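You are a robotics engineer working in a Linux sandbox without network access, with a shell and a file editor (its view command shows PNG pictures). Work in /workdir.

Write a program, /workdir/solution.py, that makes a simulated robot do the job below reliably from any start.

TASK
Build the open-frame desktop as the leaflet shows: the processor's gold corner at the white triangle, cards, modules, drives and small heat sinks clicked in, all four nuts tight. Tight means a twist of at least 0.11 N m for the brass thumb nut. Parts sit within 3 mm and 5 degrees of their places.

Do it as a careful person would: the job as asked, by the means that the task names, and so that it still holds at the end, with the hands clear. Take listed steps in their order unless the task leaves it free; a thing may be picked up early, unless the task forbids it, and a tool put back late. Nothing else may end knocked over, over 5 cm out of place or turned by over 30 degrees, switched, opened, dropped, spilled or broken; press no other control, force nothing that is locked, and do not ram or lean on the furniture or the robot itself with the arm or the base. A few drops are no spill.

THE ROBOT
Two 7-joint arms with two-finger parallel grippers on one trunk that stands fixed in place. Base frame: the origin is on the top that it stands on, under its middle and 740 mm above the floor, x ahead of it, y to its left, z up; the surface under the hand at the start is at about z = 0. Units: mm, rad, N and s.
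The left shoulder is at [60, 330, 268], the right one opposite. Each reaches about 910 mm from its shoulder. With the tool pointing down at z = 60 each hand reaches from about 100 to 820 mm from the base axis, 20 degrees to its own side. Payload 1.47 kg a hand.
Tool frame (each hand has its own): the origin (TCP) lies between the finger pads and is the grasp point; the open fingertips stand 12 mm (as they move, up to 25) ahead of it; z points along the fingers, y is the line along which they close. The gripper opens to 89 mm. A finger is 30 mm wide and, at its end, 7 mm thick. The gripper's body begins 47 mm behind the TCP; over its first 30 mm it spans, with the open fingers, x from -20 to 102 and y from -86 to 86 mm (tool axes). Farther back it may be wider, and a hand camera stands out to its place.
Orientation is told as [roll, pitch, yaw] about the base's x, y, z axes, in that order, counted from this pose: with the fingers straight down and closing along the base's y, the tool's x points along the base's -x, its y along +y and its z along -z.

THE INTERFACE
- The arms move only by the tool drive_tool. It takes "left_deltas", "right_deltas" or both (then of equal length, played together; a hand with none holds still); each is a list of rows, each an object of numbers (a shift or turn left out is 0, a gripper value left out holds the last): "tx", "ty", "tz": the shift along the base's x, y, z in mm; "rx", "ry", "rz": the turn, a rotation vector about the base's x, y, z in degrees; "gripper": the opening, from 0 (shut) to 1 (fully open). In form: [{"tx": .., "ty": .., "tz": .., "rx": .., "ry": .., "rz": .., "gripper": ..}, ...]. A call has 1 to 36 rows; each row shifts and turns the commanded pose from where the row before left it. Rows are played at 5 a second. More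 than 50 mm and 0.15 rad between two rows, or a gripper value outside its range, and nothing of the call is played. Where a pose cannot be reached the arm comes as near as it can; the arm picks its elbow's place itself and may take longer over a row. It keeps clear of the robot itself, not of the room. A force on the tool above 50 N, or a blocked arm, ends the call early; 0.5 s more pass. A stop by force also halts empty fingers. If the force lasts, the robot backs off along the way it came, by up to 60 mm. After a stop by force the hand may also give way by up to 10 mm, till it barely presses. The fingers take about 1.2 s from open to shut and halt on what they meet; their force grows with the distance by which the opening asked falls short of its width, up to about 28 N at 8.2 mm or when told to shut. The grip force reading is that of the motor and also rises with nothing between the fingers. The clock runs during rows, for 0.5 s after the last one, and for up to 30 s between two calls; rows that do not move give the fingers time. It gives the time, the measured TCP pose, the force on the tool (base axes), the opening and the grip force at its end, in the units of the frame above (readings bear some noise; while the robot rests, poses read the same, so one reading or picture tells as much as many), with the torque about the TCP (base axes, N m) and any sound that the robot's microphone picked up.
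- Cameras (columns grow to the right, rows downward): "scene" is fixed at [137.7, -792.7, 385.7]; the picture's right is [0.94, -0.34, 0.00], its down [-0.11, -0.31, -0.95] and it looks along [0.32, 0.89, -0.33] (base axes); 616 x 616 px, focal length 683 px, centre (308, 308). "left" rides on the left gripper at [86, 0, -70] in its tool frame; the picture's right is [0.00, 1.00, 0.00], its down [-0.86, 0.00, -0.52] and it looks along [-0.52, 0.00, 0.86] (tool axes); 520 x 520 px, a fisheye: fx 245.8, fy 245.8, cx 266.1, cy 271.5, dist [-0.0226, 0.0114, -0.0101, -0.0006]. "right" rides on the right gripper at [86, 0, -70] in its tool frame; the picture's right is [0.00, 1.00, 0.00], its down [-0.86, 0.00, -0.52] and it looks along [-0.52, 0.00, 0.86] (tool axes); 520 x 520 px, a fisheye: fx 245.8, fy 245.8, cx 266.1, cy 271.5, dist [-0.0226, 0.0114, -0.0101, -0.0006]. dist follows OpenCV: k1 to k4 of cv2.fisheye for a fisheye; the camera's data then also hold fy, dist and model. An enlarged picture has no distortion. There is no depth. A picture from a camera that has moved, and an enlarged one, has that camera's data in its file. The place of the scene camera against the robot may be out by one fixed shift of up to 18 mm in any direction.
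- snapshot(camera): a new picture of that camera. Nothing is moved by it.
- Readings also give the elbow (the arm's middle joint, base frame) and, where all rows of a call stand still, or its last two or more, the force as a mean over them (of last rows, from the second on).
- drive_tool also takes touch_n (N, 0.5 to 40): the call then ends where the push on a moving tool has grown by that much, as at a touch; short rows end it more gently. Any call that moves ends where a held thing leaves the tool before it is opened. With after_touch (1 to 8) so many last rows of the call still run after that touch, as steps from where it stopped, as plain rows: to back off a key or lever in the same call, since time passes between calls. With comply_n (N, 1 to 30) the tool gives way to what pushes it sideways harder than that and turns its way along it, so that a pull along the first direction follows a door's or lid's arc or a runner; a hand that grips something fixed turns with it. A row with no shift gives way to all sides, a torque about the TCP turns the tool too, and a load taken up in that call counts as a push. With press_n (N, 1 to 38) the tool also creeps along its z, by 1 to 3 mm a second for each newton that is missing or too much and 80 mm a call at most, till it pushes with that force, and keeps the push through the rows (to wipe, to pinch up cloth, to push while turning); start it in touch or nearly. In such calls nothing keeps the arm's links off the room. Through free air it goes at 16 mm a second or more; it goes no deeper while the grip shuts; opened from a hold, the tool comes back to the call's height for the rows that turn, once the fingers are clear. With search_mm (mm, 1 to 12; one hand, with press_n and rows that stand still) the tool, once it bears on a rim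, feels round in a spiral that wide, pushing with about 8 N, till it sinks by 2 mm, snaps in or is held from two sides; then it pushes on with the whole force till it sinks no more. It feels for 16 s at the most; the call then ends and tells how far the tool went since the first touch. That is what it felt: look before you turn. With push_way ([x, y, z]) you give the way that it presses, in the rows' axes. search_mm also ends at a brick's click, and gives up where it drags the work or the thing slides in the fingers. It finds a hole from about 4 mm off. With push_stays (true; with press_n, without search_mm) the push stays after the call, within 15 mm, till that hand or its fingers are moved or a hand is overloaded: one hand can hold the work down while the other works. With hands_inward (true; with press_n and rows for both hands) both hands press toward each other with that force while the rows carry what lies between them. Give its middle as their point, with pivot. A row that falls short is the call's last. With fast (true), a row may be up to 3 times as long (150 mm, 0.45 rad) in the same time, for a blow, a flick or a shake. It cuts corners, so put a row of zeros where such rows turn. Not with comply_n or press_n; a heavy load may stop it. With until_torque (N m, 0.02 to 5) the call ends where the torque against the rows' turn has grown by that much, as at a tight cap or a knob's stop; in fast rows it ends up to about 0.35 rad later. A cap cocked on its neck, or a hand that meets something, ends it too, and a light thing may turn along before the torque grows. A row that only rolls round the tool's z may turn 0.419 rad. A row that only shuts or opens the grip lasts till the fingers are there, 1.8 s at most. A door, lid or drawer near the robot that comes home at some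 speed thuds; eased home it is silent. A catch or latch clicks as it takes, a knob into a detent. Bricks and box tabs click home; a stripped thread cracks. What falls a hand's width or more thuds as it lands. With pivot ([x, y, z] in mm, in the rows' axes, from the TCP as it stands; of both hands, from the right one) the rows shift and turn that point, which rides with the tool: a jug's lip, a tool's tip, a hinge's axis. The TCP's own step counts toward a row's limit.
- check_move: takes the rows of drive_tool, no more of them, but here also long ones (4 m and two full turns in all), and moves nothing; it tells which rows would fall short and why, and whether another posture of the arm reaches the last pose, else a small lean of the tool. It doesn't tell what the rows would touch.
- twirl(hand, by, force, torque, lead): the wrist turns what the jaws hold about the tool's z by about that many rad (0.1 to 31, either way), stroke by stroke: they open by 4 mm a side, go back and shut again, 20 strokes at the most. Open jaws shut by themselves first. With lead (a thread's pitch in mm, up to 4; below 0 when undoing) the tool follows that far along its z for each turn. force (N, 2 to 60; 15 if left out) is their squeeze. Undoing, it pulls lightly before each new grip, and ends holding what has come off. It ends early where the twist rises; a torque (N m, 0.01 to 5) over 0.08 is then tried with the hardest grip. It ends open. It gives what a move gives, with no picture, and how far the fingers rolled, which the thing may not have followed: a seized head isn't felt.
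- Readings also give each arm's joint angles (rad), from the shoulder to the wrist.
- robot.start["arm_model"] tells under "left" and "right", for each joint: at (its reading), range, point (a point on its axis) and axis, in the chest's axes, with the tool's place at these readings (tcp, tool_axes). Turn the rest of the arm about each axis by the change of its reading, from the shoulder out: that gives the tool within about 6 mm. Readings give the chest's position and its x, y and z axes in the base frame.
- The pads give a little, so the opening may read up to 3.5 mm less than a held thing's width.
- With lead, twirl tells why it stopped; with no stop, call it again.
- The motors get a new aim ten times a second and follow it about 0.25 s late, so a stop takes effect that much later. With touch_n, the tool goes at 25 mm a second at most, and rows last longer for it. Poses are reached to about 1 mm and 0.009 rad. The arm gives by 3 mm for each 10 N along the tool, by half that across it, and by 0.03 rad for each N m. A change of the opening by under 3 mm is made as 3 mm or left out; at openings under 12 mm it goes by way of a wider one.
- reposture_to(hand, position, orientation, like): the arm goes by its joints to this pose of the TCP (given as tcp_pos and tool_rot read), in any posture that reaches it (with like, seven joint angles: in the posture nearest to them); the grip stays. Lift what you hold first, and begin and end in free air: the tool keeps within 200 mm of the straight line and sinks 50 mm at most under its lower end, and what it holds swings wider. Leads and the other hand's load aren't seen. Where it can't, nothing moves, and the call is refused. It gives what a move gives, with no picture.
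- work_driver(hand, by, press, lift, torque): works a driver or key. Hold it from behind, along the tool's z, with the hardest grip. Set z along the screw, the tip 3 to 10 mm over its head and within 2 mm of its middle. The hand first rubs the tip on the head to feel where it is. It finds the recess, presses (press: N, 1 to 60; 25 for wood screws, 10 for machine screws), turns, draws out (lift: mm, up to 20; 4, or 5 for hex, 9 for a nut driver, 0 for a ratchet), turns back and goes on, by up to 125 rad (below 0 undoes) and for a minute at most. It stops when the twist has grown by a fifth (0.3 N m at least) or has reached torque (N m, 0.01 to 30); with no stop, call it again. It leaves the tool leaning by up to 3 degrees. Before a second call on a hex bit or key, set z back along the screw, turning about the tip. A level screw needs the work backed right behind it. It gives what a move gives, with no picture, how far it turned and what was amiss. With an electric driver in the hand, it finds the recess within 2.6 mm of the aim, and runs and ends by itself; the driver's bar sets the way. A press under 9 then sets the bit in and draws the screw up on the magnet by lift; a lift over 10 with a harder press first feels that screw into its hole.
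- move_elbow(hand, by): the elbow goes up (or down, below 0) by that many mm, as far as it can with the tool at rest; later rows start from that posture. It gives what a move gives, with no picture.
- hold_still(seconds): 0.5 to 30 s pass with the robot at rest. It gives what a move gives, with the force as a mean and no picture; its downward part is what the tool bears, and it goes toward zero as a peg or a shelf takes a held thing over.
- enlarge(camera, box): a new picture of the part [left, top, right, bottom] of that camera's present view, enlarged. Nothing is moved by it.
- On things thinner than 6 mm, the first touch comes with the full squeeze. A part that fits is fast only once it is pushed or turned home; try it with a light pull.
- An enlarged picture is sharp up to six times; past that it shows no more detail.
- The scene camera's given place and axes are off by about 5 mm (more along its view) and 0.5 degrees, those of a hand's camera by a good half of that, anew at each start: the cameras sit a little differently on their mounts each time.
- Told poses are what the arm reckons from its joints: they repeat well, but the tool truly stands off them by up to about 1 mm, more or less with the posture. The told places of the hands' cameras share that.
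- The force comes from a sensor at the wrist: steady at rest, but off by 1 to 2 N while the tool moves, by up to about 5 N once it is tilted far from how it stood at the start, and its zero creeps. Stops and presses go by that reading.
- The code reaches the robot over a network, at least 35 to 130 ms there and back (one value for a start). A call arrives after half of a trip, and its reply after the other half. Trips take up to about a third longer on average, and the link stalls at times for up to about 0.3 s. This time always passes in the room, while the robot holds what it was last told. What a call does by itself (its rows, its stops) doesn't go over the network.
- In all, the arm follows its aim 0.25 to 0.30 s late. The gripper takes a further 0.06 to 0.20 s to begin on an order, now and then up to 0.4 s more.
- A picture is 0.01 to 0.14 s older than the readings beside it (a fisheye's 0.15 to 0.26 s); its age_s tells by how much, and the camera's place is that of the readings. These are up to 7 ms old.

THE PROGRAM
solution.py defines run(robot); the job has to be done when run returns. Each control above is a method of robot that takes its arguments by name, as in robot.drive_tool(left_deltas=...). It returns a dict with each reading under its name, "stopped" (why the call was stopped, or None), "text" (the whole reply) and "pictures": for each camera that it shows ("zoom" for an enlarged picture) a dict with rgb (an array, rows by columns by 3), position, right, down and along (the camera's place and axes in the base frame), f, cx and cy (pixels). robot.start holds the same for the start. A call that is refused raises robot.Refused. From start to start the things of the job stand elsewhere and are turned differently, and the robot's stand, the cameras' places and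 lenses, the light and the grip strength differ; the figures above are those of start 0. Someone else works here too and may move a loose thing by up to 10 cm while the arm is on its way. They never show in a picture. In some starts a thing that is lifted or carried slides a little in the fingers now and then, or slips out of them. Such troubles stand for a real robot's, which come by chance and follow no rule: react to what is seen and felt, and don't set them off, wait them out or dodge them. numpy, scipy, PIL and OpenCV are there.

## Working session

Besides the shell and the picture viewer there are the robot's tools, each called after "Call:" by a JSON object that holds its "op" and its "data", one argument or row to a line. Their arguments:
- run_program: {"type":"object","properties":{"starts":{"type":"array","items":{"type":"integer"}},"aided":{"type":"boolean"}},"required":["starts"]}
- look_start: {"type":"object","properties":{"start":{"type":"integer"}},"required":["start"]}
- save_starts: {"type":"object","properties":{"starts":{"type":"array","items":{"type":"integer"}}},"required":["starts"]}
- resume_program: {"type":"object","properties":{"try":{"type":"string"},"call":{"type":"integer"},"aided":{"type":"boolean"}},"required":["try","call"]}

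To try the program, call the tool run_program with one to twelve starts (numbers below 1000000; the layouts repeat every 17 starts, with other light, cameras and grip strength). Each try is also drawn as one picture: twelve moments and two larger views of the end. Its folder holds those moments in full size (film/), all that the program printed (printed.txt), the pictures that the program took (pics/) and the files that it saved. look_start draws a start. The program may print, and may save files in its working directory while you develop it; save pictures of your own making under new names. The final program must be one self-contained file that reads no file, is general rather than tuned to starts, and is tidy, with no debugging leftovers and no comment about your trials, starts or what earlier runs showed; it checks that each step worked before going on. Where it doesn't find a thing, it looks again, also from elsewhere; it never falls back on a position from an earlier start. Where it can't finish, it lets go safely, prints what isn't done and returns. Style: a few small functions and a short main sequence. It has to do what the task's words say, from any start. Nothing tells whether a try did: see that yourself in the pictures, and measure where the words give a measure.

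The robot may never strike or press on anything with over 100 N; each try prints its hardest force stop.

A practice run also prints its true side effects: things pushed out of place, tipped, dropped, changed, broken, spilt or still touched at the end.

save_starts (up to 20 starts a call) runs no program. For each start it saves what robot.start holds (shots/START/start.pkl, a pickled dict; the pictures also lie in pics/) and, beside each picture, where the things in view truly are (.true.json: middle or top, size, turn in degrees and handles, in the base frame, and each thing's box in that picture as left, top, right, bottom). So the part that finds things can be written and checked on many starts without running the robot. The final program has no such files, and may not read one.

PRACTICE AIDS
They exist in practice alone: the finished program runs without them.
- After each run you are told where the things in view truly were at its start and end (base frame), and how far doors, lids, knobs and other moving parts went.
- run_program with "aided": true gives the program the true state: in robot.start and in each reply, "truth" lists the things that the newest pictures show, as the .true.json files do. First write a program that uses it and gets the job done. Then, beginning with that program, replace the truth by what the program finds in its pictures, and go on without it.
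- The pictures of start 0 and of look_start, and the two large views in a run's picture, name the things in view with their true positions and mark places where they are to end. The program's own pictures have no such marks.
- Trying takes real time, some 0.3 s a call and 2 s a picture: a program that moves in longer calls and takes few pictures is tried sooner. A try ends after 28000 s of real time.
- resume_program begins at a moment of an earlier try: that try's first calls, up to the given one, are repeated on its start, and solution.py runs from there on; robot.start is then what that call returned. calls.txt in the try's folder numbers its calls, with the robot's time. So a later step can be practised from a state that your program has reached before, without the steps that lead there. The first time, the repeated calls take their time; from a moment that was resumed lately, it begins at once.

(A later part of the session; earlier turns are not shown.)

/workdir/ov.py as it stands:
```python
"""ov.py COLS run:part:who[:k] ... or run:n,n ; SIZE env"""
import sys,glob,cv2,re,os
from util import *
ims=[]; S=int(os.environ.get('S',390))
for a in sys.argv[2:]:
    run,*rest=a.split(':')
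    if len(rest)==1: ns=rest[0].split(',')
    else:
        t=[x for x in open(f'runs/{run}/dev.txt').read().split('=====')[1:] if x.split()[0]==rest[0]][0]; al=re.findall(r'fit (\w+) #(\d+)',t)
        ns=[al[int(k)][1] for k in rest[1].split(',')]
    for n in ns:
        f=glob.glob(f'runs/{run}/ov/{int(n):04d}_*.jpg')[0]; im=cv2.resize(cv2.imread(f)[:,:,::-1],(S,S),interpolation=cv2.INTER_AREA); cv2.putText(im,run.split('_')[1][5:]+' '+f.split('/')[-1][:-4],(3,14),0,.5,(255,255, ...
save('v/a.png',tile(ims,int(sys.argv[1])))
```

```bash
cd /workdir; cat devlog.py | cut -c1-260; grep -l "state_s\|'s1" t*.py | tr '\n' ' '
```

```text
"""logging wrappers used only while developing"""
import pickle,time,sys,os,functools,numpy as np,cv2
sys.path.insert(0,'/workdir')
LOG=open('dev.txt','w'); N=[0]; T0=time.time(); TRUTH={}; ROBOT=[None]; FITS=[]; JOINTS=False
def log(*a): print(*a,file=LOG,flush=True)
def r(x,n=1): return (np.round(np.asarray(x,float),n)+0).tolist()
JLAST={}; HP=[]; CAP=[1e9]; DROP=[]; BENCH=[None]; PLAN={}; GL=[None]; DICE=np.random.default_rng()
class GiveUp(BaseException): pass
def callers():
    f=sys._getframe(); out=[]
    while f: out.append(f.f_code.co_name); f=f.f_back
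    return out
def inject(spy,name,k):
    arms=[a for a in BENCH[0].arms if a.held]
    if len(arms)!=1: return
    a=arms[0]; who=callers(); phase=DROP[0]; side=a.side
    if k.get('hand',side)!=side or a.other.side+'_deltas' in k or name=='enlarge': return
    if not (phase=='low' and 'pick' in who and 'touch_n' not in k and name=='drive_tool' or phase=='lift' and 'check_hold' in who or phase=='carry' and name=='reposture_to' or phase=='hover' and 'offer' in who and 'check_hold' in who): return
    DROP.clear(); G=GL[0]
    if phase=='carry':
        j=a.joints+DICE.uniform(.15,.9)*(np.array(k['like'])-a.joints); t=a.tool(j)
        try: spy.reposture_to(hand=side,position=t[:3,3].tolist(),orientation=G['Rotation'].from_matrix((t@G['inv'](G['TOOL_DOWN']))[:3,:3]).as_euler('xyz').tolist(),like=j.tolist())
        except spy.Refused: pass
    log('INJECT',phase,spy.last[side+'_tcp_pos'])
    spy.drive_tool(**{side+'_deltas':[{'gripper':min(1,(a.gap+14)/89)}]*2}); spy.drive_tool(**{side+'_deltas':[{'gripper':0}]})
class Spy:
    def __init__(s,robot): pickle.dump(robot.start,open('start.pkl','wb')); s._r=robot; s.start=robot.start; s.Refused=robot.Refused; s.last=None
    def __getattr__(s,name):
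        f=getattr(s._r,name)
        def g(**k):
            if N[0]>CAP[0]: CAP[0]=1e9; raise GiveUp()
            if DROP: inject(s,name,k)
            N[0]+=1
            try: rep=f(**k)
            except s.Refused as e: log(N[0],name,'REFUSED',e); raise
            for t in rep.get('truth') or []: TRUTH.setdefault(t['name'],[]).append((N[0],t))
            if name not in('enlarge','snapshot'):
                s.last=rep; opts={a:b for a,b in k.items() if not a.endswith('_deltas') and a not in('like','position','orientation')}
                side=k.get('hand') or ('left' if 'left_deltas' in k else 'right' if 'right_deltas' in k else None)
                rows=k.get(str(side)+'_deltas'); d=''
                if rows: d='%dx'%len(rows)+str({a:round(b*(1 if a=='gripper' else len(rows)),2) for a,b in rows[0].items() if abs(b)>.004 or a=='gripper'})
                extra={a:b for a,b in rep.items() if b and 'joints allow' not in a and not a.startswith(('left','right','chest','stopped in','hardest')) and a not in('text','pictures','time','truth','stops so far','head pan, tilt')}
                if 'stopped' in extra: extra['stopped']=extra['stopped'].split(':',1)[-1][:55]
                if side: log(' ',N[0],'t%.0f'%rep['time'],name[:5],side[0],d.replace("'",''),str(opts).replace("'",''),'->',r(rep[side+'_tcp_pos']),'F',r(rep[side+'_contact_force']),'g',rep[side+'_finger_gap'],extra or '',*(['J',r(rep[side+'_joint angles'],2),
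                if name=='reposture_to':
                    dj=np.array(rep[side+'_joint angles'])-k['like']
                    if np.abs(dj).max()>.2: log('     UNLIKE',r(k['like'],2),r(rep[side+'_joint angles'],2),'from',r(JLAST.get(side,0),2))
                for sd in('left','right'): JLAST[sd]=rep[sd+'_joint angles']
                hp=[l for l in rep['text'].split('\n') if l.startswith('hardest')]
                if hp!=HP: HP[:]=hp; log('     HARD',hp)
                if 'search_mm' in k or (rep.get('heard') and rep['heard']!='snap'): log('     TEXT',' | '.join(l for l in rep['text'].split('\n') if not l.startswith(('left_','right_','chest','time')))[:600])
            return rep
        return g
def truths(name): return TRUTH.get(name,TRUTH.get('brass '+name,[]))[-12:]
def near(name,p):
    c=[t['centre'] for n,t in TRUTH.get(name,TRUTH.get('brass '+name,[]))[-12:]]
    return r(min((p-np.array(x) for x in c),key=np.linalg.norm)) if c else ''
def install(G):
    log('ENV',{k:v for k,v in os.environ.items() if 'THREAD' in k},cv2.getNumThreads())
    fit0=G['fit']; depth=[0]
    def wrap(name,show=None):
        f=G[name]
        @functools.wraps(f)
        def g(*a,**k):
            t0=time.time(); depth[0]+=1
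            try: out=f(*a,**k)
            except G['Trouble'] as e: log(name,'TROUBLE',e); raise
            finally: depth[0]-=1
            if show: log(name,show(a,k,out),'(%.1fs)'%(time.time()-t0))
            return out
        G[name]=g
    wrap('search',lambda a,k,o:'%s r%d q%.2f at %s up %s err %s'%(a[1].name,a[4],o[1],r(G['placed'](o[0],a[1].shape.middle)),r(o[0][2,:3],2),near(a[1].name,G['placed'](o[0],a[1].shape.middle))))
    s0=G['search_strayed']
    def search_strayed(bench,part,views,around,radius,marked=()):
        save_state(bench,'s%d'%N[0]); out=s0(bench,part,views,around,radius,marked)
        pickle.dump(dict(k=bench.parts.index(part),first=part.first_place,olds=[[o.station[2] is v.station[2] for o in bench.first_views].index(True) for v in marked],views=[pack(v) for v in views],around=around,radius=radius,out=out,truth=truths(part.name)),o
        log('  truth',[(n,t['centre'],t['tilt']) for n,t in truths(part.name)[-(4 if 'nut' in part.name else 2 if 'memory' in part.name else 1):]]); return out
    G['search_strayed']=search_strayed; GL[0]=G
    wrap('calibrate',lambda a,k,o:'%s q%.2f %s'%(a[1].side,o,r(G['step_between'](np.eye(4),a[1].mount)*[1,1,1,1e3,1e3,1e3])))
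    wrap('choose',lambda a,k,o:'%s %s %s'%(a[1].name,o[0].side,[(r(g.widths[0]),r(g.tools[0,:3,3],0),r(g.tools[0,:3,2],2),r(g.costs[0])) for g in o[1]]))
    for n in('locate','meeting','take','offer','lay_down'): wrap(n)
    wrap('roll_home',lambda a,k,o:'ROLLED %s'%o); wrap('press_home',lambda a,k,o:'PRESSED %s'%o); wrap('screw_down',lambda a,k,o:'SCREWED %s after %.1f'%(o,a[1].turned))
    f1=G['follow']
    def follow(bench,thing,views):
        p=thing.place; f1(bench,thing,views); log('follow',thing.name,r(G['step_between'](p,thing.place)*[1,1,1,57,57,57]))
    G['follow']=follow
    m0=G['measure']
    def measure(thing,view,spread,wide,others,axes=np.eye(4),stretch=0.,rivals=()):
        shape,guess=thing.shape,thing.place; out=m0(thing,view,spread,wide,others,axes,stretch,rivals); who=sys._getframe(1).f_code.co_name
        c=G['pose'](shape.middle); d=G['step_between'](guess@c,out[0]@c); R=axes[:3,:3]; v=view
        log('  fit',who,'#%d'%N[0],'q%.2f'%out[1],'d',r(d[:3]@R,2),r(d[3:]@R*57.3),'f%d'%v.lens['f'],'err',near(thing.name,(out[0]@c)[:3,3]))
        os.makedirs('ov',exist_ok=True)
        im=(255*(v.rgb/255)**.7).astype(np.uint8); p=G['placed'](out[0],shape.edges[0]); p=p[v.sees(p,[(shape,out[0])]+list(others))]
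        u=np.rint(v.pixels(p)).astype(int); im[u[:,1],u[:,0]]=im[u[:,1]+1,u[:,0]]=im[u[:,1],u[:,0]+1]=(255,0,255); cv2.imwrite('ov/%04d_%s.jpg'%(N[0],who),im[:,:,::-1])
        pickle.dump(dict(solids=shape.solids,guess=guess,out=out,spread=spread,axes=axes,others=[(s.solids,p) for s,p in others],views=[pack(v)]),open('ov/%04d_%s.pkl'%(N[0],who),'wb'))
        return out
    G['measure']=measure
def install_work(G):
    i0,h0,s0,f0=G['install'],G['height_above'],G['survey'],G['find_parts']
    def install(bench,part):
        k=bench.parts.index(part); log('=====',k,part.name); save_state(bench,k); BENCH[0]=bench; CAP[0]=N[0]+600; DROP[:]=[PLAN[k]] if k in PLAN else []
        try: i0(bench,part)
        except GiveUp: log('GAVE UP')
        CAP[0]=1e9; DROP.clear()
        log('RESULT',part.done); failed=not part.done; part.done=True
        if failed:
            print('FAILED',part.name); part.local=part.place; part.base=None
            for a in bench.arms:
                if a.held: a.held=None; a.open_to(89)
    def height_above(bench,part,seat):
        d=G['step_between'](bench.frame.place@seat,part.place); log('HEIGHT',sys._getframe(1).f_code.co_name[:4],r(d[:3]@bench.frame.place[:3,:3],1)); return h0(bench,part,seat)
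    def survey(bench): s0(bench); save_state(bench,'survey'); log('walls',bench.back,bench.left)
    def find_parts(bench,views): save_views(views,'views.pkl'); f0(bench,views)
    def say(*a):
        log('SAY',*a)
        if not PLAN: print(*a)
    G.update(install=install,height_above=height_above,survey=survey,find_parts=find_parts,print=say)
def save_state(b,tag):
    things=[b.frame,b.leaflet,*b.racks,*b.parts]; bases=things+list(b.arms)
    pickle.dump(dict(n=N[0],walls=(b.back,b.left),unknown=(b.unknown.poses,b.unknown.half,b.unknown.radius),arms=[(a.mount,a.tint,a.aim,a.first_view.lens) for a in b.arms],
      things=[(t.name,t.local,bases.index(t.base) if t.base else None,(getattr(t,'done',False),getattr(t,'strayed',False))) for t in things]),open('state_%s.pkl'%tag,'wb')); log('STATE',tag,'call',N[0],'real %.0f'%(time.time()-T0),'cpu %.0f'%time.process_time(
def load_state(G,b,path):
    s=pickle.load(open(path,'rb')); things=[b.frame,b.leaflet,*b.racks,*b.parts]; bases=things+list(b.arms); N[0]=s['n']
    b.set_walls(*s['walls']); b.unknown=G['Boxes'](*s['unknown'])
    for a,(m,g,aim,_) in zip(b.arms,s['arms']): a.mount[:]=m; a.aim=aim
    for t,(n,l,k,done) in zip(things,s['things']): t.local=l; t.base=None if k is None else bases[k]; t.done,t.strayed=done
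def resume(G,robot,run,tag):
    s=int(run.split('start')[1]); st=pickle.load(open(f'/workdir/shots/{s%17}/start.pkl','rb')) if not os.path.exists(f'/workdir/runs/{run}/start.pkl') else pickle.load(open(f'/workdir/runs/{run}/start.pkl','rb'))
    now=robot.start; robot.start=st; b=G['Bench'](robot); pickle.dump(st,open('start.pkl','wb'))
    rep=robot._r.hold_still(seconds=0.5) 
    for a in b.arms: a.read(rep)
    log('resumed',[r(a.joints,2) for a in b.arms])
    load_state(G,b,f'/workdir/runs/{run}/state_{tag}.pkl'); N[0]+=1
    return b
def pack(v): return dict(jpg=cv2.imencode('.png',v.rgb)[1],lens=v.lens,told=v.told,mount=v.mount.copy(),gains=v.gains,riders=[(s.solids,p) for s,p in v.riders])
def save_views(views,name): pickle.dump([pack(v) for v in views],open(name,'wb'))
def final(spy):
    b=BENCH[0]; N0=N[0]
    if b is None or not TRUTH: return
    CAP[0]=1e9
    try: b.look(b.frame.outline(),420)
    except Exception: pass
    spy.snapshot(camera='scene'); out=[]; fy=truths('computer frame')[-1][1]['yaw']
    for name,L in TRUTH.items():
        for t in {tuple(t['centre']):t for n,t in L if n==L[-1][0]}.values():
            dy=(t['yaw']-fy+45)%90-45
            if np.linalg.norm(np.array(t['centre'])[:2]-b.frame.middle[:2])<200 and (t['tilt']>1 or abs(dy)>1.5): out.append('%s t%d y%d'%(name.split()[0][:6],t['tilt'],dy))
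    print('ASKEW',*out); log('ASKEW',*out)
t12.py t29.py 
```

```bash
cd /workdir; awk '/^===== 6/{c++} c==1' runs/029_start85/dev.txt | awk '/^===== 7/{exit} {print}' | grep -v " repos \| hold_ \|^STATE\|truth\|^follow" | cut -c1-200 | head -90; cat runs/029_start85/printed.txt | tail -5
```

```text
===== 6 thumb nut
search thumb nut r22 q0.86 at [352.4, -105.4, 5.7] up [0.0, 0.0, 1.0] err  (1.6s)
choose thumb nut left [(17.6, [0.0, 0.0, 30.0], [0.0, 0.0, -1.0], 1.2)] (4.5s)
  525 t980 drive l 1x{gripper: 0.29} {} -> [331.9, 330.4, 622.2] F [0.9, 0.7, 1.1] g 24.8 
  fit take #529 q0.60 d [-1.26, -0.33, 0.01] [-0.4, -0.3, -1.0] f1478 err 
  530 t985 drive l 2x{tx: -1.57, ty: 0.1, tz: -19.99, rx: -0.36, ry: -0.27, rz: -0.96} {} -> [350.6, -105.1, 74.7] F [0.4, 0.4, 0.5] g 24.8 
  531 t988 drive l 12x{tx: 0.21, ty: -0.28, tz: -45.0} {touch_n: 5} -> [350.5, -105.2, 30.9] F [0.2, 0.6, 0.8] g 24.8 
  532 t989 drive l 1x{gripper: 0.0} {} -> [350.5, -105.3, 30.9] F [0.5, 0.4, 0.8] g 17.5 
  533 t991 drive l 5x{tx: -0.55, ty: 0.3, tz: 22.71, rx: 0.04, ry: -0.1, rz: -0.08} {touch_n: np.float64(14.8)} -> [350.4, -104.5, 53.1] F [0.2, 0.5, 0.5] g 17.5 
  534 t992 drive l 3x{tz: 38.0} {} -> [349.8, -104.9, 91.2] F [0.4, 0.5, 0.7] g 0.0 {'stopped': ' the held thing left the tool; the commanded pose is no'}
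SAY thumb nut: the thumb nut slipped out of the fingers
  537 t998 drive l 1x{gripper: 1.0} {} -> [169.4, 435.8, 312.1] F [0.3, 0.7, 0.5] g 88.9 
search thumb nut r600 q0.77 at [353.9, -80.7, 5.8] up [0.0, 0.0, -1.0] err  (14.3s)
search thumb nut r22 q0.92 at [354.1, -80.1, 6.1] up [0.0, 0.01, -1.0] err  (7.4s)
choose thumb nut left [(17.6, [-6.0, -10.0, -19.0], [0.13, 0.22, 0.97], 2.4), (17.6, [3.0, 6.0, 31.0], [-0.13, -0.22, -0.97], 7.4)] (28.7s)
  593 t1108 drive l 1x{gripper: 0.29} {} -> [331.4, 330.3, 622.2] F [0.7, 1.1, 1.1] g 25.5 
  fit take #597 q0.52 d [-1.37, -0.34, 0.27] [1.2, 0.9, -0.1] f1480 err 
  598 t1115 drive l 2x{tx: -1.5, ty: 3.43, tz: -19.59, rx: 1.22, ry: 0.9, rz: -0.06} {} -> [359.8, -104.3, 74.1] F [0.3, 0.8, 0.6] g 25.5 
  599 t1118 drive l 12x{tx: -3.27, ty: 12.64, tz: -43.06} {touch_n: 5} -> [356.0, -91.4, 31.1] F [0.3, 0.8, 0.6] g 25.5 
  600 t1120 drive l 1x{gripper: 0.0} {} -> [356.4, -93.1, 33.6] F [0.8, 0.1, 4.6] g 0.0 
  601 t1122 drive l 1x{gripper: 0.29} {} -> [356.2, -92.9, 33.6] F [0.4, 1.1, 0.1] g 25.9 
  602 t1124 drive l 4x{tx: 5.43, ty: -19.43, tz: 64.97, rx: 0.32, ry: 0.07, rz: 0.19} {} -> [360.7, -111.4, 95.4] F [0.2, 1.2, 0.5] g 25.9 
take TROUBLE the fingers missed the thumb nut
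SAY thumb nut: the fingers missed the thumb nut
  605 t1130 drive l 1x{gripper: 1.0} {} -> [169.4, 435.7, 312.3] F [0.3, 0.7, 0.7] g 88.9 
search thumb nut r600 q0.51 at [352.8, -80.4, 5.9] up [0.0, 0.0, -1.0] err  (17.8s)
search thumb nut r22 q0.90 at [353.3, -79.8, 6.1] up [0.0, 0.0, -1.0] err  (7.6s)
choose thumb nut right [(17.6, [1.0, 2.0, -21.0], [-0.25, -0.43, 0.87], 3.0), (17.6, [0.0, 0.0, 33.0], [0.0, 0.0, -1.0], 7.8)] (33.2s)
  660 t1237 drive r 1x{gripper: 0.29} {} -> [386.8, -33.6, 178.8] F [0.7, -0.5, -0.4] g 25.2 
  fit take #663 q0.00 d [0.0, 0.0, 0.0] [0.0, 0.0, 0.0] f1460 err 
take TROUBLE the thumb nut is no longer where it was
SAY thumb nut: the thumb nut is no longer where it was
  695 t1286 drive r 1x{gripper: 1.0} {} -> [135.4, -156.3, 315.4] F [0.8, -0.1, -0.7] g 88.5 
search thumb nut r600 q0.34 at [353.0, -80.2, 5.8] up [0.0, 0.0, -1.0] err  (14.1s)
search thumb nut r22 q0.87 at [353.3, -79.7, 6.1] up [0.0, 0.0, -1.0] err  (7.6s)
choose thumb nut left [(17.6, [11.0, 0.0, -19.0], [-0.26, 0.0, 0.97], 2.9), (17.6, [-7.0, 0.0, 31.0], [0.26, 0.0, -0.97], 7.9)] (29.8s)
  723 t1362 drive l 1x{gripper: 0.29} {} -> [332.1, 330.2, 622.5] F [0.8, 1.1, 0.7] g 25.9 
  fit take #727 q0.49 d [-1.54, -0.08, 0.06] [1.5, -0.6, 0.5] f1480 err 
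  728 t1369 drive l 2x{tx: -1.56, ty: 3.29, tz: -19.9, rx: 1.51, ry: -0.62, rz: 0.5} {} -> [348.6, -104.3, 74.3] F [0.5, 0.6, 0.3] g 25.9 
  729 t1372 drive l 12x{tx: 1.52, ty: 12.8, tz: -43.11} {touch_n: 5} -> [349.7, -91.0, 30.8] F [0.4, 0.9, 0.3] g 25.9 
  730 t1374 drive l 1x{gripper: 0.0} {} -> [349.6, -91.0, 30.8] F [0.4, 0.7, 0.7] g 17.1 
  731 t1375 drive l 5x{tx: -0.85, ty: 0.53, tz: 22.27, rx: -0.03, ry: 0.03, rz: 0.08} {touch_n: np.float64(14.9)} -> [349.6, -90.9, 53.1] F [0.5, 0.8, -0.2] g 17.1 
  732 t1376 drive l 3x{tz: 38.0} {} -> [348.9, -90.3, 90.9] F [0.6, 0.7, -0.1] g 17.1 
  fit check_hold #734 q0.50 d [0.01, 0.66, -0.09] [-0.1, -0.5, -0.1] f1418 err 
choose thumb nut left [(18.1, [11.0, -1.0, -19.0], [-0.25, 0.0, 0.97], 0.0), (17.6, [-7.0, 0.0, 31.0], [0.26, 0.0, -0.97], 5.0)] (2.5s)
     UNLIKE [-0.31, 0.16, 0.0, 2.58, 1.14, 1.59, -1.31] [0.46, 0.15, -0.01, 2.15, 0.32, 1.39, -0.85] from [0.94, 0.26, 0.04, 1.72, -0.2, 1.39, -0.62]
SAY thumb nut: the thumb nut slipped out of the fingers
  738 t1390 drive l 1x{gripper: 1.0} {} -> [168.9, 435.3, 312.4] F [0.3, 0.6, 0.3] g 88.9 
search thumb nut r600 q0.44 at [412.6, 156.5, 35.1] up [-0.89, 0.27, 0.37] err  (14.6s)
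search thumb nut r22 q0.50 at [413.0, 158.6, 31.2] up [-0.98, 0.19, -0.05] err  (8.8s)
choose thumb nut right [(17.6, [-28.0, 0.0, -9.0], [1.0, 0.0, 0.0], 4.0), (17.6, [11.0, 0.0, 33.0], [-0.26, 0.0, -0.97], 9.2)] (5.2s)
  795 t1491 drive r 1x{gripper: 0.29} {} -> [332.7, -329.9, 622.1] F [0.3, 0.5, -0.5] g 25.2 
  fit take #799 q0.28 d [0.96, -0.27, 0.39] [0.4, 0.1, -1.1] f1487 err 
  800 t1498 drive r 2x{tx: 5.33, ty: -0.73, tz: -19.1, rx: 0.36, ry: 0.09, rz: -1.08} {} -> [403.6, 173.0, 104.2] F [-0.1, 0.1, -0.7] g 25.2 
  801 t1501 drive r 12x{tx: 8.88, ty: -0.33, tz: -44.11} {touch_n: 5} -> [412.9, 172.1, 59.4] F [0.1, 0.4, -0.8] g 25.2 
  802 t1503 drive r 1x{gripper: 0.0} {} -> [412.6, 174.3, 63.6] F [0.0, -0.1, 0.0] g 0.0 {'stopped': ' the held thing left the tool; the commanded pose is no'}
  803 t1504 drive r 1x{gripper: 0.29} {} -> [412.7, 174.2, 63.4] F [0.0, 0.2, -0.6] g 25.9 
  804 t1506 drive r 4x{tx: -13.1, ty: 0.44, tz: 63.44} {} -> [399.0, 175.2, 127.0] F [0.4, 0.2, -1.1] g 25.9 
take TROUBLE the fingers missed the thumb nut
SAY thumb nut: the fingers missed the thumb nut
  836 t1548 drive r 1x{gripper: 1.0} {} -> [135.4, -156.2, 315.2] F [0.1, 0.6, -0.9] g 88.9 
search thumb nut r600 q0.25 at [417.8, 156.0, 34.0] up [-0.98, 0.13, 0.17] err  (13.7s)
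search thumb nut r22 q0.52 at [418.1, 157.7, 31.3] up [-0.98, -0.2, -0.03] err  (8.0s)
choose thumb nut left [(17.6, [-28.0, 0.0, -9.0], [1.0, 0.0, 0.0], 4.5), (17.6, [11.0, 0.0, 33.0], [-0.26, 0.0, -0.97], 9.7)] (7.1s)
  864 t1616 drive l 1x{gripper: 0.29} {} -> [347.8, 81.1, 184.1] F [1.1, 1.6, -0.4] g 25.5 
     UNLIKE [0.41, 0.03, 0.0, 2.14, 0.01, 1.17, -1.37] [0.67, 0.03, -0.26, 2.14, 0.01, 1.17, -1.38] from [0.96, -0.08, 0.04, 2.3, -0.55, 1.22, 0.93]
  fit take #868 q0.00 d [0.0, 0.0, 0.0] [0.0, 0.0, 0.0] f1455 err 
take TROUBLE the thumb nut is no longer where it was
SAY thumb nut: the thumb nut is no longer where it was
  870 t1628 drive l 1x{gripper: 1.0} {} -> [169.3, 435.9, 312.4] F [0.5, 0.7, -0.2] g 88.9 
search thumb nut r600 q0.32 at [307.8, 131.0, 46.8] up [0.56, -0.83, 0.01] err  (14.2s)
search thumb nut r22 q0.31 at [305.3, 116.4, 41.9] up [-0.91, 0.41, 0.04] err  (7.9s)
choose thumb nut left [(17.6, [-23.0, 13.0, 21.0], [0.43, -0.25, -0.87], 5.3)] (30.8s)
  926 t1743 drive l 1x{gripper: 0.29} {} -> [395.6, 69.5, 193.9] F [0.0, 1.4, -0.3] g 26.2 
  fit take #929 q0.08 d [-0.36, -0.89, -0.92] [0.4, -0.6, 1.6] f1485 err 
take TROUBLE the thumb nut is no longer where it was
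SAY thumb nut: the thumb nut is no longer where it was
  932 t1756 drive l 1x{gripper: 1.0} {} -> [168.9, 436.3, 312.5] F [0.1, 1.2, -0.2] g 88.9 
search thumb nut r600 q0.26 at [305.4, 115.5, 47.0] up [-0.83, 0.56, 0.0] err  (13.1s)
search thumb nut r22 q0.28 at [296.1, 110.9, 46.5] up [-0.98, -0.19, 0.0] err  (8.5s)
choose thumb nut left [(17.6, [-21.0, -12.0, 24.0], [0.43, 0.25, -0.87], 5.0)] (31.8s)
  988 t1868 drive l 1x{gripper: 0.29} {} -> [359.3, 137.6, 219.0] F [-0.4, 1.3, 0.3] g 25.5 
  fit take #991 q0.13 d [-1.43, -0.16, 0.28] [0.2, 0.1, 2.6] f1485 err 
  992 t1874 drive l 2x{tx: -14.77, ty: 11.19, tz: -9.43, rx: 0.19, ry: 0.09, rz: 2.58} {} -> [344.4, 78.5, 90.7] F [-0.1, 1.6, -0.1] g 25.5 
  993 t1877 drive l 12x{tx: -34.54, ty: 19.44, tz: -21.31} {touch_n: 5} -> [309.5, 97.2, 68.6] F [-0.3, 1.9, -0.6] g 25.5 
  994 t1878 drive l 1x{gripper: 0.0} {} -> [309.6, 97.1, 68.7] F [-0.1, 1.6, -0.4] g 0.0 
  995 t1880 drive l 1x{gripper: 0.29} {} -> [309.6, 97.1, 68.7] F [-0.2, 1.5, -0.5] g 25.9 
  996 t1881 drive l 4x{tx: 49.58, ty: -28.37, tz: 30.25, rx: -0.11, ry: -0.09} {} -> [358.8, 69.4, 99.8] F [-0.4, 1.8, -0.5] g 25.9 
take TROUBLE the fingers missed the thumb nut
SAY thumb nut: the fingers missed the thumb nut
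coin cell: the fingers missed the coin cell
FAILED coin cell
teal disk drive: the teal disk drive was not found
teal disk drive: the fingers missed the teal disk drive
The desktop is built.
```

```bash
cd /workdir; ls runs/029_start85 | tr '\n' ' '; ls runs/029_start85/film; cat t29.py | head -40
```

```text
calls.txt dev.txt film film.png ov pics printed.txt solution.py start.pkl state_0.pkl state_1.pkl state_10.pkl state_11.pkl state_12.pkl state_13.pkl state_14.pkl state_15.pkl state_16.pkl state_17.pkl state_18.pkl state_2.pkl state_3.pkl state_4.pkl state_5.pkl state_6.pkl state_7.pkl state_8.pkl state_9.pkl state_s1044.pkl state_s1054.pkl state_s1291.pkl state_s1301.pkl state_s1347.pkl state_s1357.pkl state_s1403.pkl state_s1412.pkl state_s1469.pkl state_s1479.pkl state_s1525.pkl state_s1535.pkl state_s1581.pkl state_s1590.pkl state_s1649.pkl state_s1659.pkl state_s1706.pkl state_s1716.pkl state_s1776.pkl state_s1786.pkl state_s1832.pkl state_s1842.pkl state_s1946.pkl state_s1956.pkl state_s2003.pkl state_s2013.pkl state_s2059.pkl state_s2068.pkl state_s2160.pkl state_s2169.pkl state_s2228.pkl state_s2237.pkl state_s2284.pkl state_s2293.pkl state_s2340.pkl state_s2349.pkl state_s2408.pkl state_s2417.pkl state_s2469.pkl state_s2478.pkl state_s2881.pkl state_s2891.pkl state_s3000.pkl state_s3010.pkl state_s3126.pkl state_s3136.pkl state_s321.pkl state_s3270.pkl state_s3280.pkl state_s331.pkl state_s3874.pkl state_s3884.pkl state_s3930.pkl state_s3940.pkl state_s3986.pkl state_s3996.pkl state_s4053.pkl state_s4063.pkl state_s4110.pkl state_s4120.pkl state_s4166.pkl state_s4175.pkl state_s582.pkl state_s591.pkl state_s650.pkl state_s659.pkl state_s712.pkl state_s721.pkl state_s783.pkl state_s793.pkl state_s853.pkl state_s863.pkl state_s915.pkl state_s925.pkl state_s977.pkl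 state_s987.pkl state_survey.pkl stray_1044.pkl stray_1054.pkl stray_1291.pkl stray_1301.pkl stray_1347.pkl stray_1357.pkl stray_1403.pkl stray_1412.pkl stray_1469.pkl stray_1479.pkl stray_1525.pkl stray_1535.pkl stray_1581.pkl stray_1590.pkl stray_1649.pkl stray_1659.pkl stray_1706.pkl stray_1716.pkl stray_1776.pkl stray_1786.pkl stray_1832.pkl stray_1842.pkl stray_1946.pkl stray_1956.pkl stray_2003.pkl stray_2013.pkl stray_2059.pkl stray_2068.pkl stray_2160.pkl stray_2169.pkl stray_2228.pkl stray_2237.pkl stray_2284.pkl stray_2293.pkl stray_2340.pkl stray_2349.pkl stray_2408.pkl stray_2417.pkl stray_2469.pkl stray_2478.pkl stray_2881.pkl stray_2891.pkl stray_3000.pkl stray_3010.pkl stray_3126.pkl stray_3136.pkl stray_321.pkl stray_3270.pkl stray_3280.pkl stray_331.pkl stray_3874.pkl stray_3884.pkl stray_3930.pkl stray_3940.pkl stray_3986.pkl stray_3996.pkl stray_4053.pkl stray_4063.pkl stray_4110.pkl stray_4120.pkl stray_4166.pkl stray_4175.pkl stray_582.pkl stray_591.pkl stray_650.pkl stray_659.pkl stray_712.pkl stray_721.pkl stray_783.pkl stray_793.pkl stray_853.pkl stray_863.pkl stray_915.pkl stray_925.pkl stray_977.pkl stray_987.pkl views.pkl 00_0s.png
01_107s.png
02_274s.png
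03_678s.png
04_1166s.png
05_1835s.png
06_2541s.png
07_3461s.png
08_4258s.png
09_5235s.png
10_6112s.png
11_7498s.png
from off import *
import sys,time
runs=sorted(glob.glob('runs/023_*')+glob.glob('runs/01[67]_*'))
for run in runs[int(sys.argv[1])::2]:
    b=bench_of(pickle.load(open(f'{run}/start.pkl','rb'))); V=[]; old=''
    if os.path.exists(f'{run}/state_survey.pkl'):
        st=pickle.load(open(f'{run}/state_survey.pkl','rb')); old=(step_between(np.eye(4),st['things'][1][1])*[1,1,1,57,57,57])[[0,1,5]].round(1).tolist()
        for a,(m,*_) in zip(b.arms,st['arms']): a.mount[:]=m
    t=time.time(); e=find_leaflet(b,[a.first_view for a in b.arms])
    print(run[-2:],old,(step_between(np.eye(4),b.leaflet.place)*[1,1,1,57,57,57])[[0,1,5]].round(1).tolist(),'%.2f %.0fs'%(e,time.time()-t),flush=True)
```

```bash
cd /workdir; S=420 python3 ov.py 3 029_start85:597,663,727,799,868,929; grep -n " 80[0-4] \| 86[4-8] \| 66[0-3] " runs/029_start85/dev.txt | cut -c1-250
```

```text
535:  660 t1237 drive r 1x{gripper: 0.29} {} -> [386.8, -33.6, 178.8] F [0.7, -0.5, -0.4] g 25.2 
536:  661 t1239 repos r  {hand: right} -> [353.0, -46.2, 88.5] F [0.7, -0.2, -0.1] g 25.2 
624:  800 t1498 drive r 2x{tx: 5.33, ty: -0.73, tz: -19.1, rx: 0.36, ry: 0.09, rz: -1.08} {} -> [403.6, 173.0, 104.2] F [-0.1, 0.1, -0.7] g 25.2 
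625:  801 t1501 drive r 12x{tx: 8.88, ty: -0.33, tz: -44.11} {touch_n: 5} -> [412.9, 172.1, 59.4] F [0.1, 0.4, -0.8] g 25.2 
626:  802 t1503 drive r 1x{gripper: 0.0} {} -> [412.6, 174.3, 63.6] F [0.0, -0.1, 0.0] g 0.0 {'stopped': ' the held thing left the tool; the commanded pose is no'}
627:  803 t1504 drive r 1x{gripper: 0.29} {} -> [412.7, 174.2, 63.4] F [0.0, 0.2, -0.6] g 25.9 
628:  804 t1506 drive r 4x{tx: -13.1, ty: 0.44, tz: 63.44} {} -> [399.0, 175.2, 127.0] F [0.4, 0.2, -1.1] g 25.9 
664:  864 t1616 drive l 1x{gripper: 0.29} {} -> [347.8, 81.1, 184.1] F [1.1, 1.6, -0.4] g 25.5 
665:  865 t1620 repos l  {hand: left} -> [438.7, 165.0, 172.9] F [0.1, 0.7, -0.5] g 25.5 
667:  866 t1621 repos l  {hand: left} -> [438.2, 165.0, 122.1] F [0.3, 0.8, 0.0] g 25.5 
```

View /workdir/v/a.png

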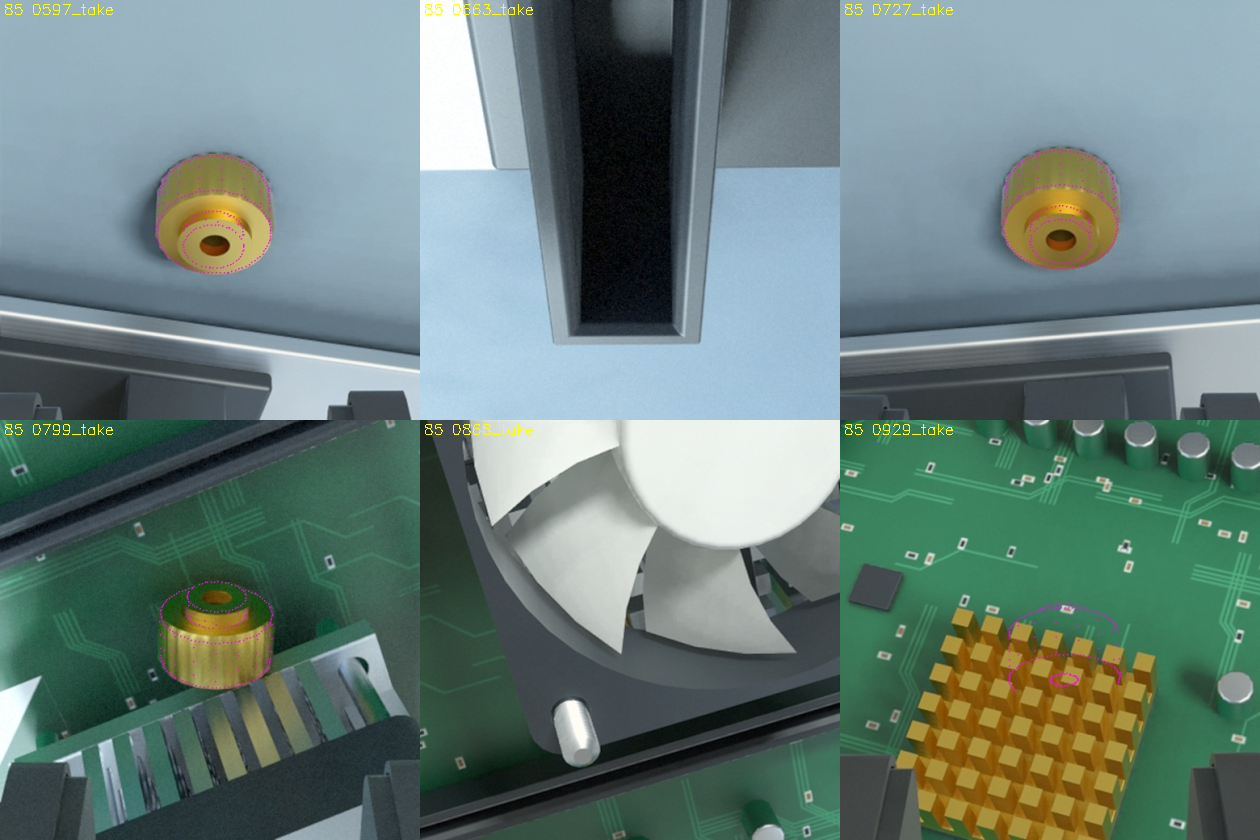

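```bash
cd /workdir; python3 lg.py 029 | grep "^##\|{" | grep -v "^18.*{SAY The desktop is built.}$" | awk '/^## 029_start85/{skip=1} /^## 029_start86/{skip=0} !skip' | grep -v "^14 networ @997"
```

```text
## 029_start77
0 process @93 S22q.47 R[30.8] T.56:0.9 h.35:0.2 !114 t216 reptool; the commanded pose is now the measured one'} {slipped out} S600q.60 S22q.72 L[37.2,30.8] T.40:0.3 h.33:0.9 h.47:0.3 T.38:1.0 h.29:1.9 h.25:1.3 f.31:1.6 h.30:0.5 f.24:0.6 z6.3 z0.3 s.42:0.3
2 regulat @269 S22q.64 L[22.0,56.0] T.67:1.4 h.61:0.9 !290 t526 reptool; the commanded pose is now the measured one'} {slipped out} S600q.66 S22q.76 L[16.0,56.0] T.61:1.4 h.52:0.5 h.40:0.6 T.43:1.4 h.34:1.0 h.38:0.6 f.27:1.3 h.30:0.1 f.24:0.3 z6.1 z-0.7 <snap> z-4.2
5 thumb n @499 S22q.86 L[17.6] T.62:1.4 {fingers missed} S22q.01 S22q.01 S600q.79 S22q.85 R[17.6] T.60:0.4 h.55:0.1 h.25:0.6 f.30:2.2 h.24:0.3 f.32:0.4 z12.1 z3.0 ~ z2.3 f.30:0.1 ST
## 029_start78
1 chipset @131 S22q.37 R[34.0] T.60:0.2 h.47:0.9 h.26:0.6 f.34:0.3 h.19:0.1 f.29:0.4 z5.5 z-0.5 z-3.4 f.57:0.4 PF f.56:0.3 PF {is not home} S600q.79 S22q.72 R[34.0] T.33:0.6 h.27:1.0 h.23:0.5 f.39:0.2 h.17:0.5 f.39:0.3 z6.4 z-1.2 z-1.6 f.59:0.5 <snap> PT
8 thumb n @635 S22q.50 L[17.6] T.58:0.6 {fingers missed} S22q.00 S22q.00 S600q.69 S22q.51 R[17.6] T.55:0.4 h.56:0.7 h.31:0.5 f.25:0.6 h.27:0.4 f.26:0.2 z12.6 z2.8 ~ z1.9 f.24:0.2 ST f.30:0.6 ST f.30:1.3 ST f.32:0.8 ST f.24:0.3 ST f.30:0.6 ST f.20:0.9 ST f.33:1.0 ST f.23:0.5 ST
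## 029_start79
5 thumb n @290 S22q.91 L[17.6] T.63:1.4 {fingers missed} S22q.01 S22q.01 S600q.81 S22q.90 R[17.6] T.40:0.1 h.22:1.1 h.42:0.5 f.28:0.6 h.27:0.2 f.34:0.3 z12.4 z4.3 ~ z2.1 f.29:0.1 ST
## 029_start80
5 thumb n @313 S22q.88 L[17.6] T.62:0.8 {fingers missed} S22q.35 R[17.6] T.49:1.0 h.39:0.4 h.16:0.5 f.28:1.1 h.16:0.6 f.26:0.6 z12.1 z5.9 ~ z2.1 f.27:0.3 ST
11 power  @833 S22q.35 R[52.0] T.43:1.1 h.31:0.7 h.39:0.3 f.42:1.1 h.42:0.9 f.41:0.6 z9.3 z3.9 ~ z1.4 z-0.3 f.45:0.4 PF f.47:0.6 PF {is not home} S600q.41 S22q.56 L[13.0] T.38:0.3 f.51:0.6 PF z2.9 {is not home} S600q.42 S22q.57 R[13.0] T.43:0.8 f.65:1.6 PF z5.0 {is not home} S600q.42 S22q.61 R[52.0] T.48:0.6 h.33:0.2 h.38:0.3 f.45:0.9 h.38:0.5 f.40:0.8 z9.3 z3.9 ~ z1.3 z-0.1 f.43:0.2 <snap> PT
## 029_start81
1 chipset @129 S22q.49 L[34.0] T.63:0.7 {fingers missed} S22q.44 R[34.0] T.22:0.6 h.48:13.6 h.28:1.0 T.09:3.2 {is no longer where it was} h.28:3.6 h.45:0.5 T.05:1.6 {is no longer where it was} S600q.75 S22q.76 R[34.0] T.60:0.3 h.52:0.3 h.60:0.4 f.27:1.7 h.57:0.1 f.24:0.4 z6.2 z0.5 <snap> z-0.7
14 networ @1016 S22q.57 L[22.5,10.6] T.61:0.5 h.51:0.5 !1038 t2370 rtool; the commanded pose is now the measured one'} {slipped out} S600q.56 S22q.56 L[52.0,1.6] T.59:0.5 h.47:0.4 h.46:0.5 T.43:1.7 h.24:0.8 h.12:3.0 f.42:1.5 h.08:1.4 f.38:0.6 z9.0 z9.1 ~ z3.9 z4.2 % z3.8 z4.1 % z3.7 z3.9 ~ z4.1 z4.0 % z3.8 z4.0 {does not go in} h.13:3.9 h.15:0.3 f.41:0.1 h.12:0.3 f.34:0.2 z8.9 z7.8 ~ z7.9 z8.0 % z7.5 z8.0 % z7.6 z8.0 ~ z7.8 z7.9 % z7.6 z7.9 {does not go in} S600q.69 S22q.52 R[52.0,1.6] T.18:0.7 h.18:0.4 h.41:0.7 T.51:2.4 h.46:1.8 h.45:0.1 f.56:0.1 h.43:0.7 f.51:0.4 z9.0 z0.6 z0.3 f.33:1.0 <snap> PT
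## 029_start82
0 process @92 S22q.49 R[30.8] T.57:0.3 {fingers missed} S22q.36 L[37.2,37.2,30.8] T.50:1.4 h.44:0.5 !R h.41:7.0 h.41:0.2 !R h.34:0.4 T.03:2.4 {is no longer where it was} h.36:1.7 !R !R h.37:16.0 h.48:0.4 h.45:0.8 T.09:4.2 {is no longer where it was} S600q.68 S22q.65 L[30.8] T.42:0.9 !248 t488 drild thing left the tool; the commanded pose is no'} {fingers missed} S600q.44 S22q.66 L[30.8] T.58:0.4 {fingers missed} S600q.70 S22q.69 L[30.8] T.57:0.5 h.47:0.7 h.34:1.1 f.38:0.6 h.41:0.3 f.38:0.3 z6.6 z-0.4 z-0.3 s.48:0.7
14 networ @1286 S22q.57 L[24.0,1.6] T.41:1.0 h.37:1.3 h.40:1.1 T.49:2.0 h.52:3.1 h.45:1.5 f.42:1.0 h.47:0.4 f.44:0.0 z8.8 z4.3 ~ z-5.2 z-5.1 f.12:0.5 PF f.13:0.5 PF {is not home} S600q.48 S22q.11 S600q.51 S22q.17 S600q.54 S22q.17 {was not found} S600q.62 S22q.56 L[1.0] T.51:1.0 h.52:2.9 h.33:1.2 f.32:0.4 h.30:0.5 f.25:0.3 z8.9 z-2.5 z-5.3 f.34:0.9 <snap> PT
## 029_start83
4 cooler  @267 S22q.56 L[60.0] T.44:0.8 h.80:4.0 h.73:0.4 f.28:1.9 h.69:0.6 f.23:1.6 z30.3 z30.0 ~ z24.8 z24.6 % z24.3 % z24.3 z24.1 ~ z22.5 z18.5 % z17.6 z18.0 {does not go in} h.42:7.0 h.73:1.4 f.37:1.5 h.69:0.3 f.28:0.4 z27.0 z19.7 ~ z13.0 % z11.6 z10.4 % z5.7 z5.0 {does not go in} S600q.37 S22q.62 R[60.0] T.48:1.1 {fingers missed} S600q.64 S22q.65 R[60.0] T.39:1.1 h.40:1.7 h.44:0.2 f.27:1.8 h.42:0.4 f.21:1.6 z26.7 z25.2 ~ z1.6 s.38:1.3
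## 029_start84
## 029_start86
15 graphi @997 S22q.66 L[47.7,15.4] T.55:0.2 h.51:0.8 <thud> !TEXT heard: e tool; the commanded pose is now the measured one {slipped out} !1016 t2249 rtool; the commanded pose is now the measured one'} S600q.85 S22q.67 L[47.7,15.4] T.61:0.7 h.50:0.4 h.55:0.6 T.65:3.0 h.55:0.6 h.66:1.8 f.27:1.1 h.66:0.7 f.21:0.2 z9.6 z-0.9 z-1.1 f.37:0.6 <snap> PT
## 029_start90
11 power  @821 S22q.69 R[52.0,13.0] T.47:0.7 h.34:0.5 h.36:2.0 T.47:2.1 h.33:1.6 h.32:1.0 f.55:1.8 h.34:0.1 f.50:1.0 z9.1 z5.9 ~ z4.0 z4.1 % z3.5 z2.7 % z2.3 ~ z3.5 % z2.6 {does not go in} h.33:0.2 h.30:1.1 f.52:1.9 h.33:0.5 f.44:0.3 z8.7 z6.9 ~ z4.8 z4.9 % z4.3 z3.7 % z3.2 ~ z2.8 z2.9 % z2.6 {does not go in} S600q.49 S22q.61 L[13.0] T.47:0.2 h.32:0.3 h.36:0.5 f.57:0.6 h.36:0.1 f.52:0.2 z9.3 z4.5 ~ z2.9 z3.1 % z1.4 z0.2 f.56:0.4 <snap> PT
## 029_start91
```

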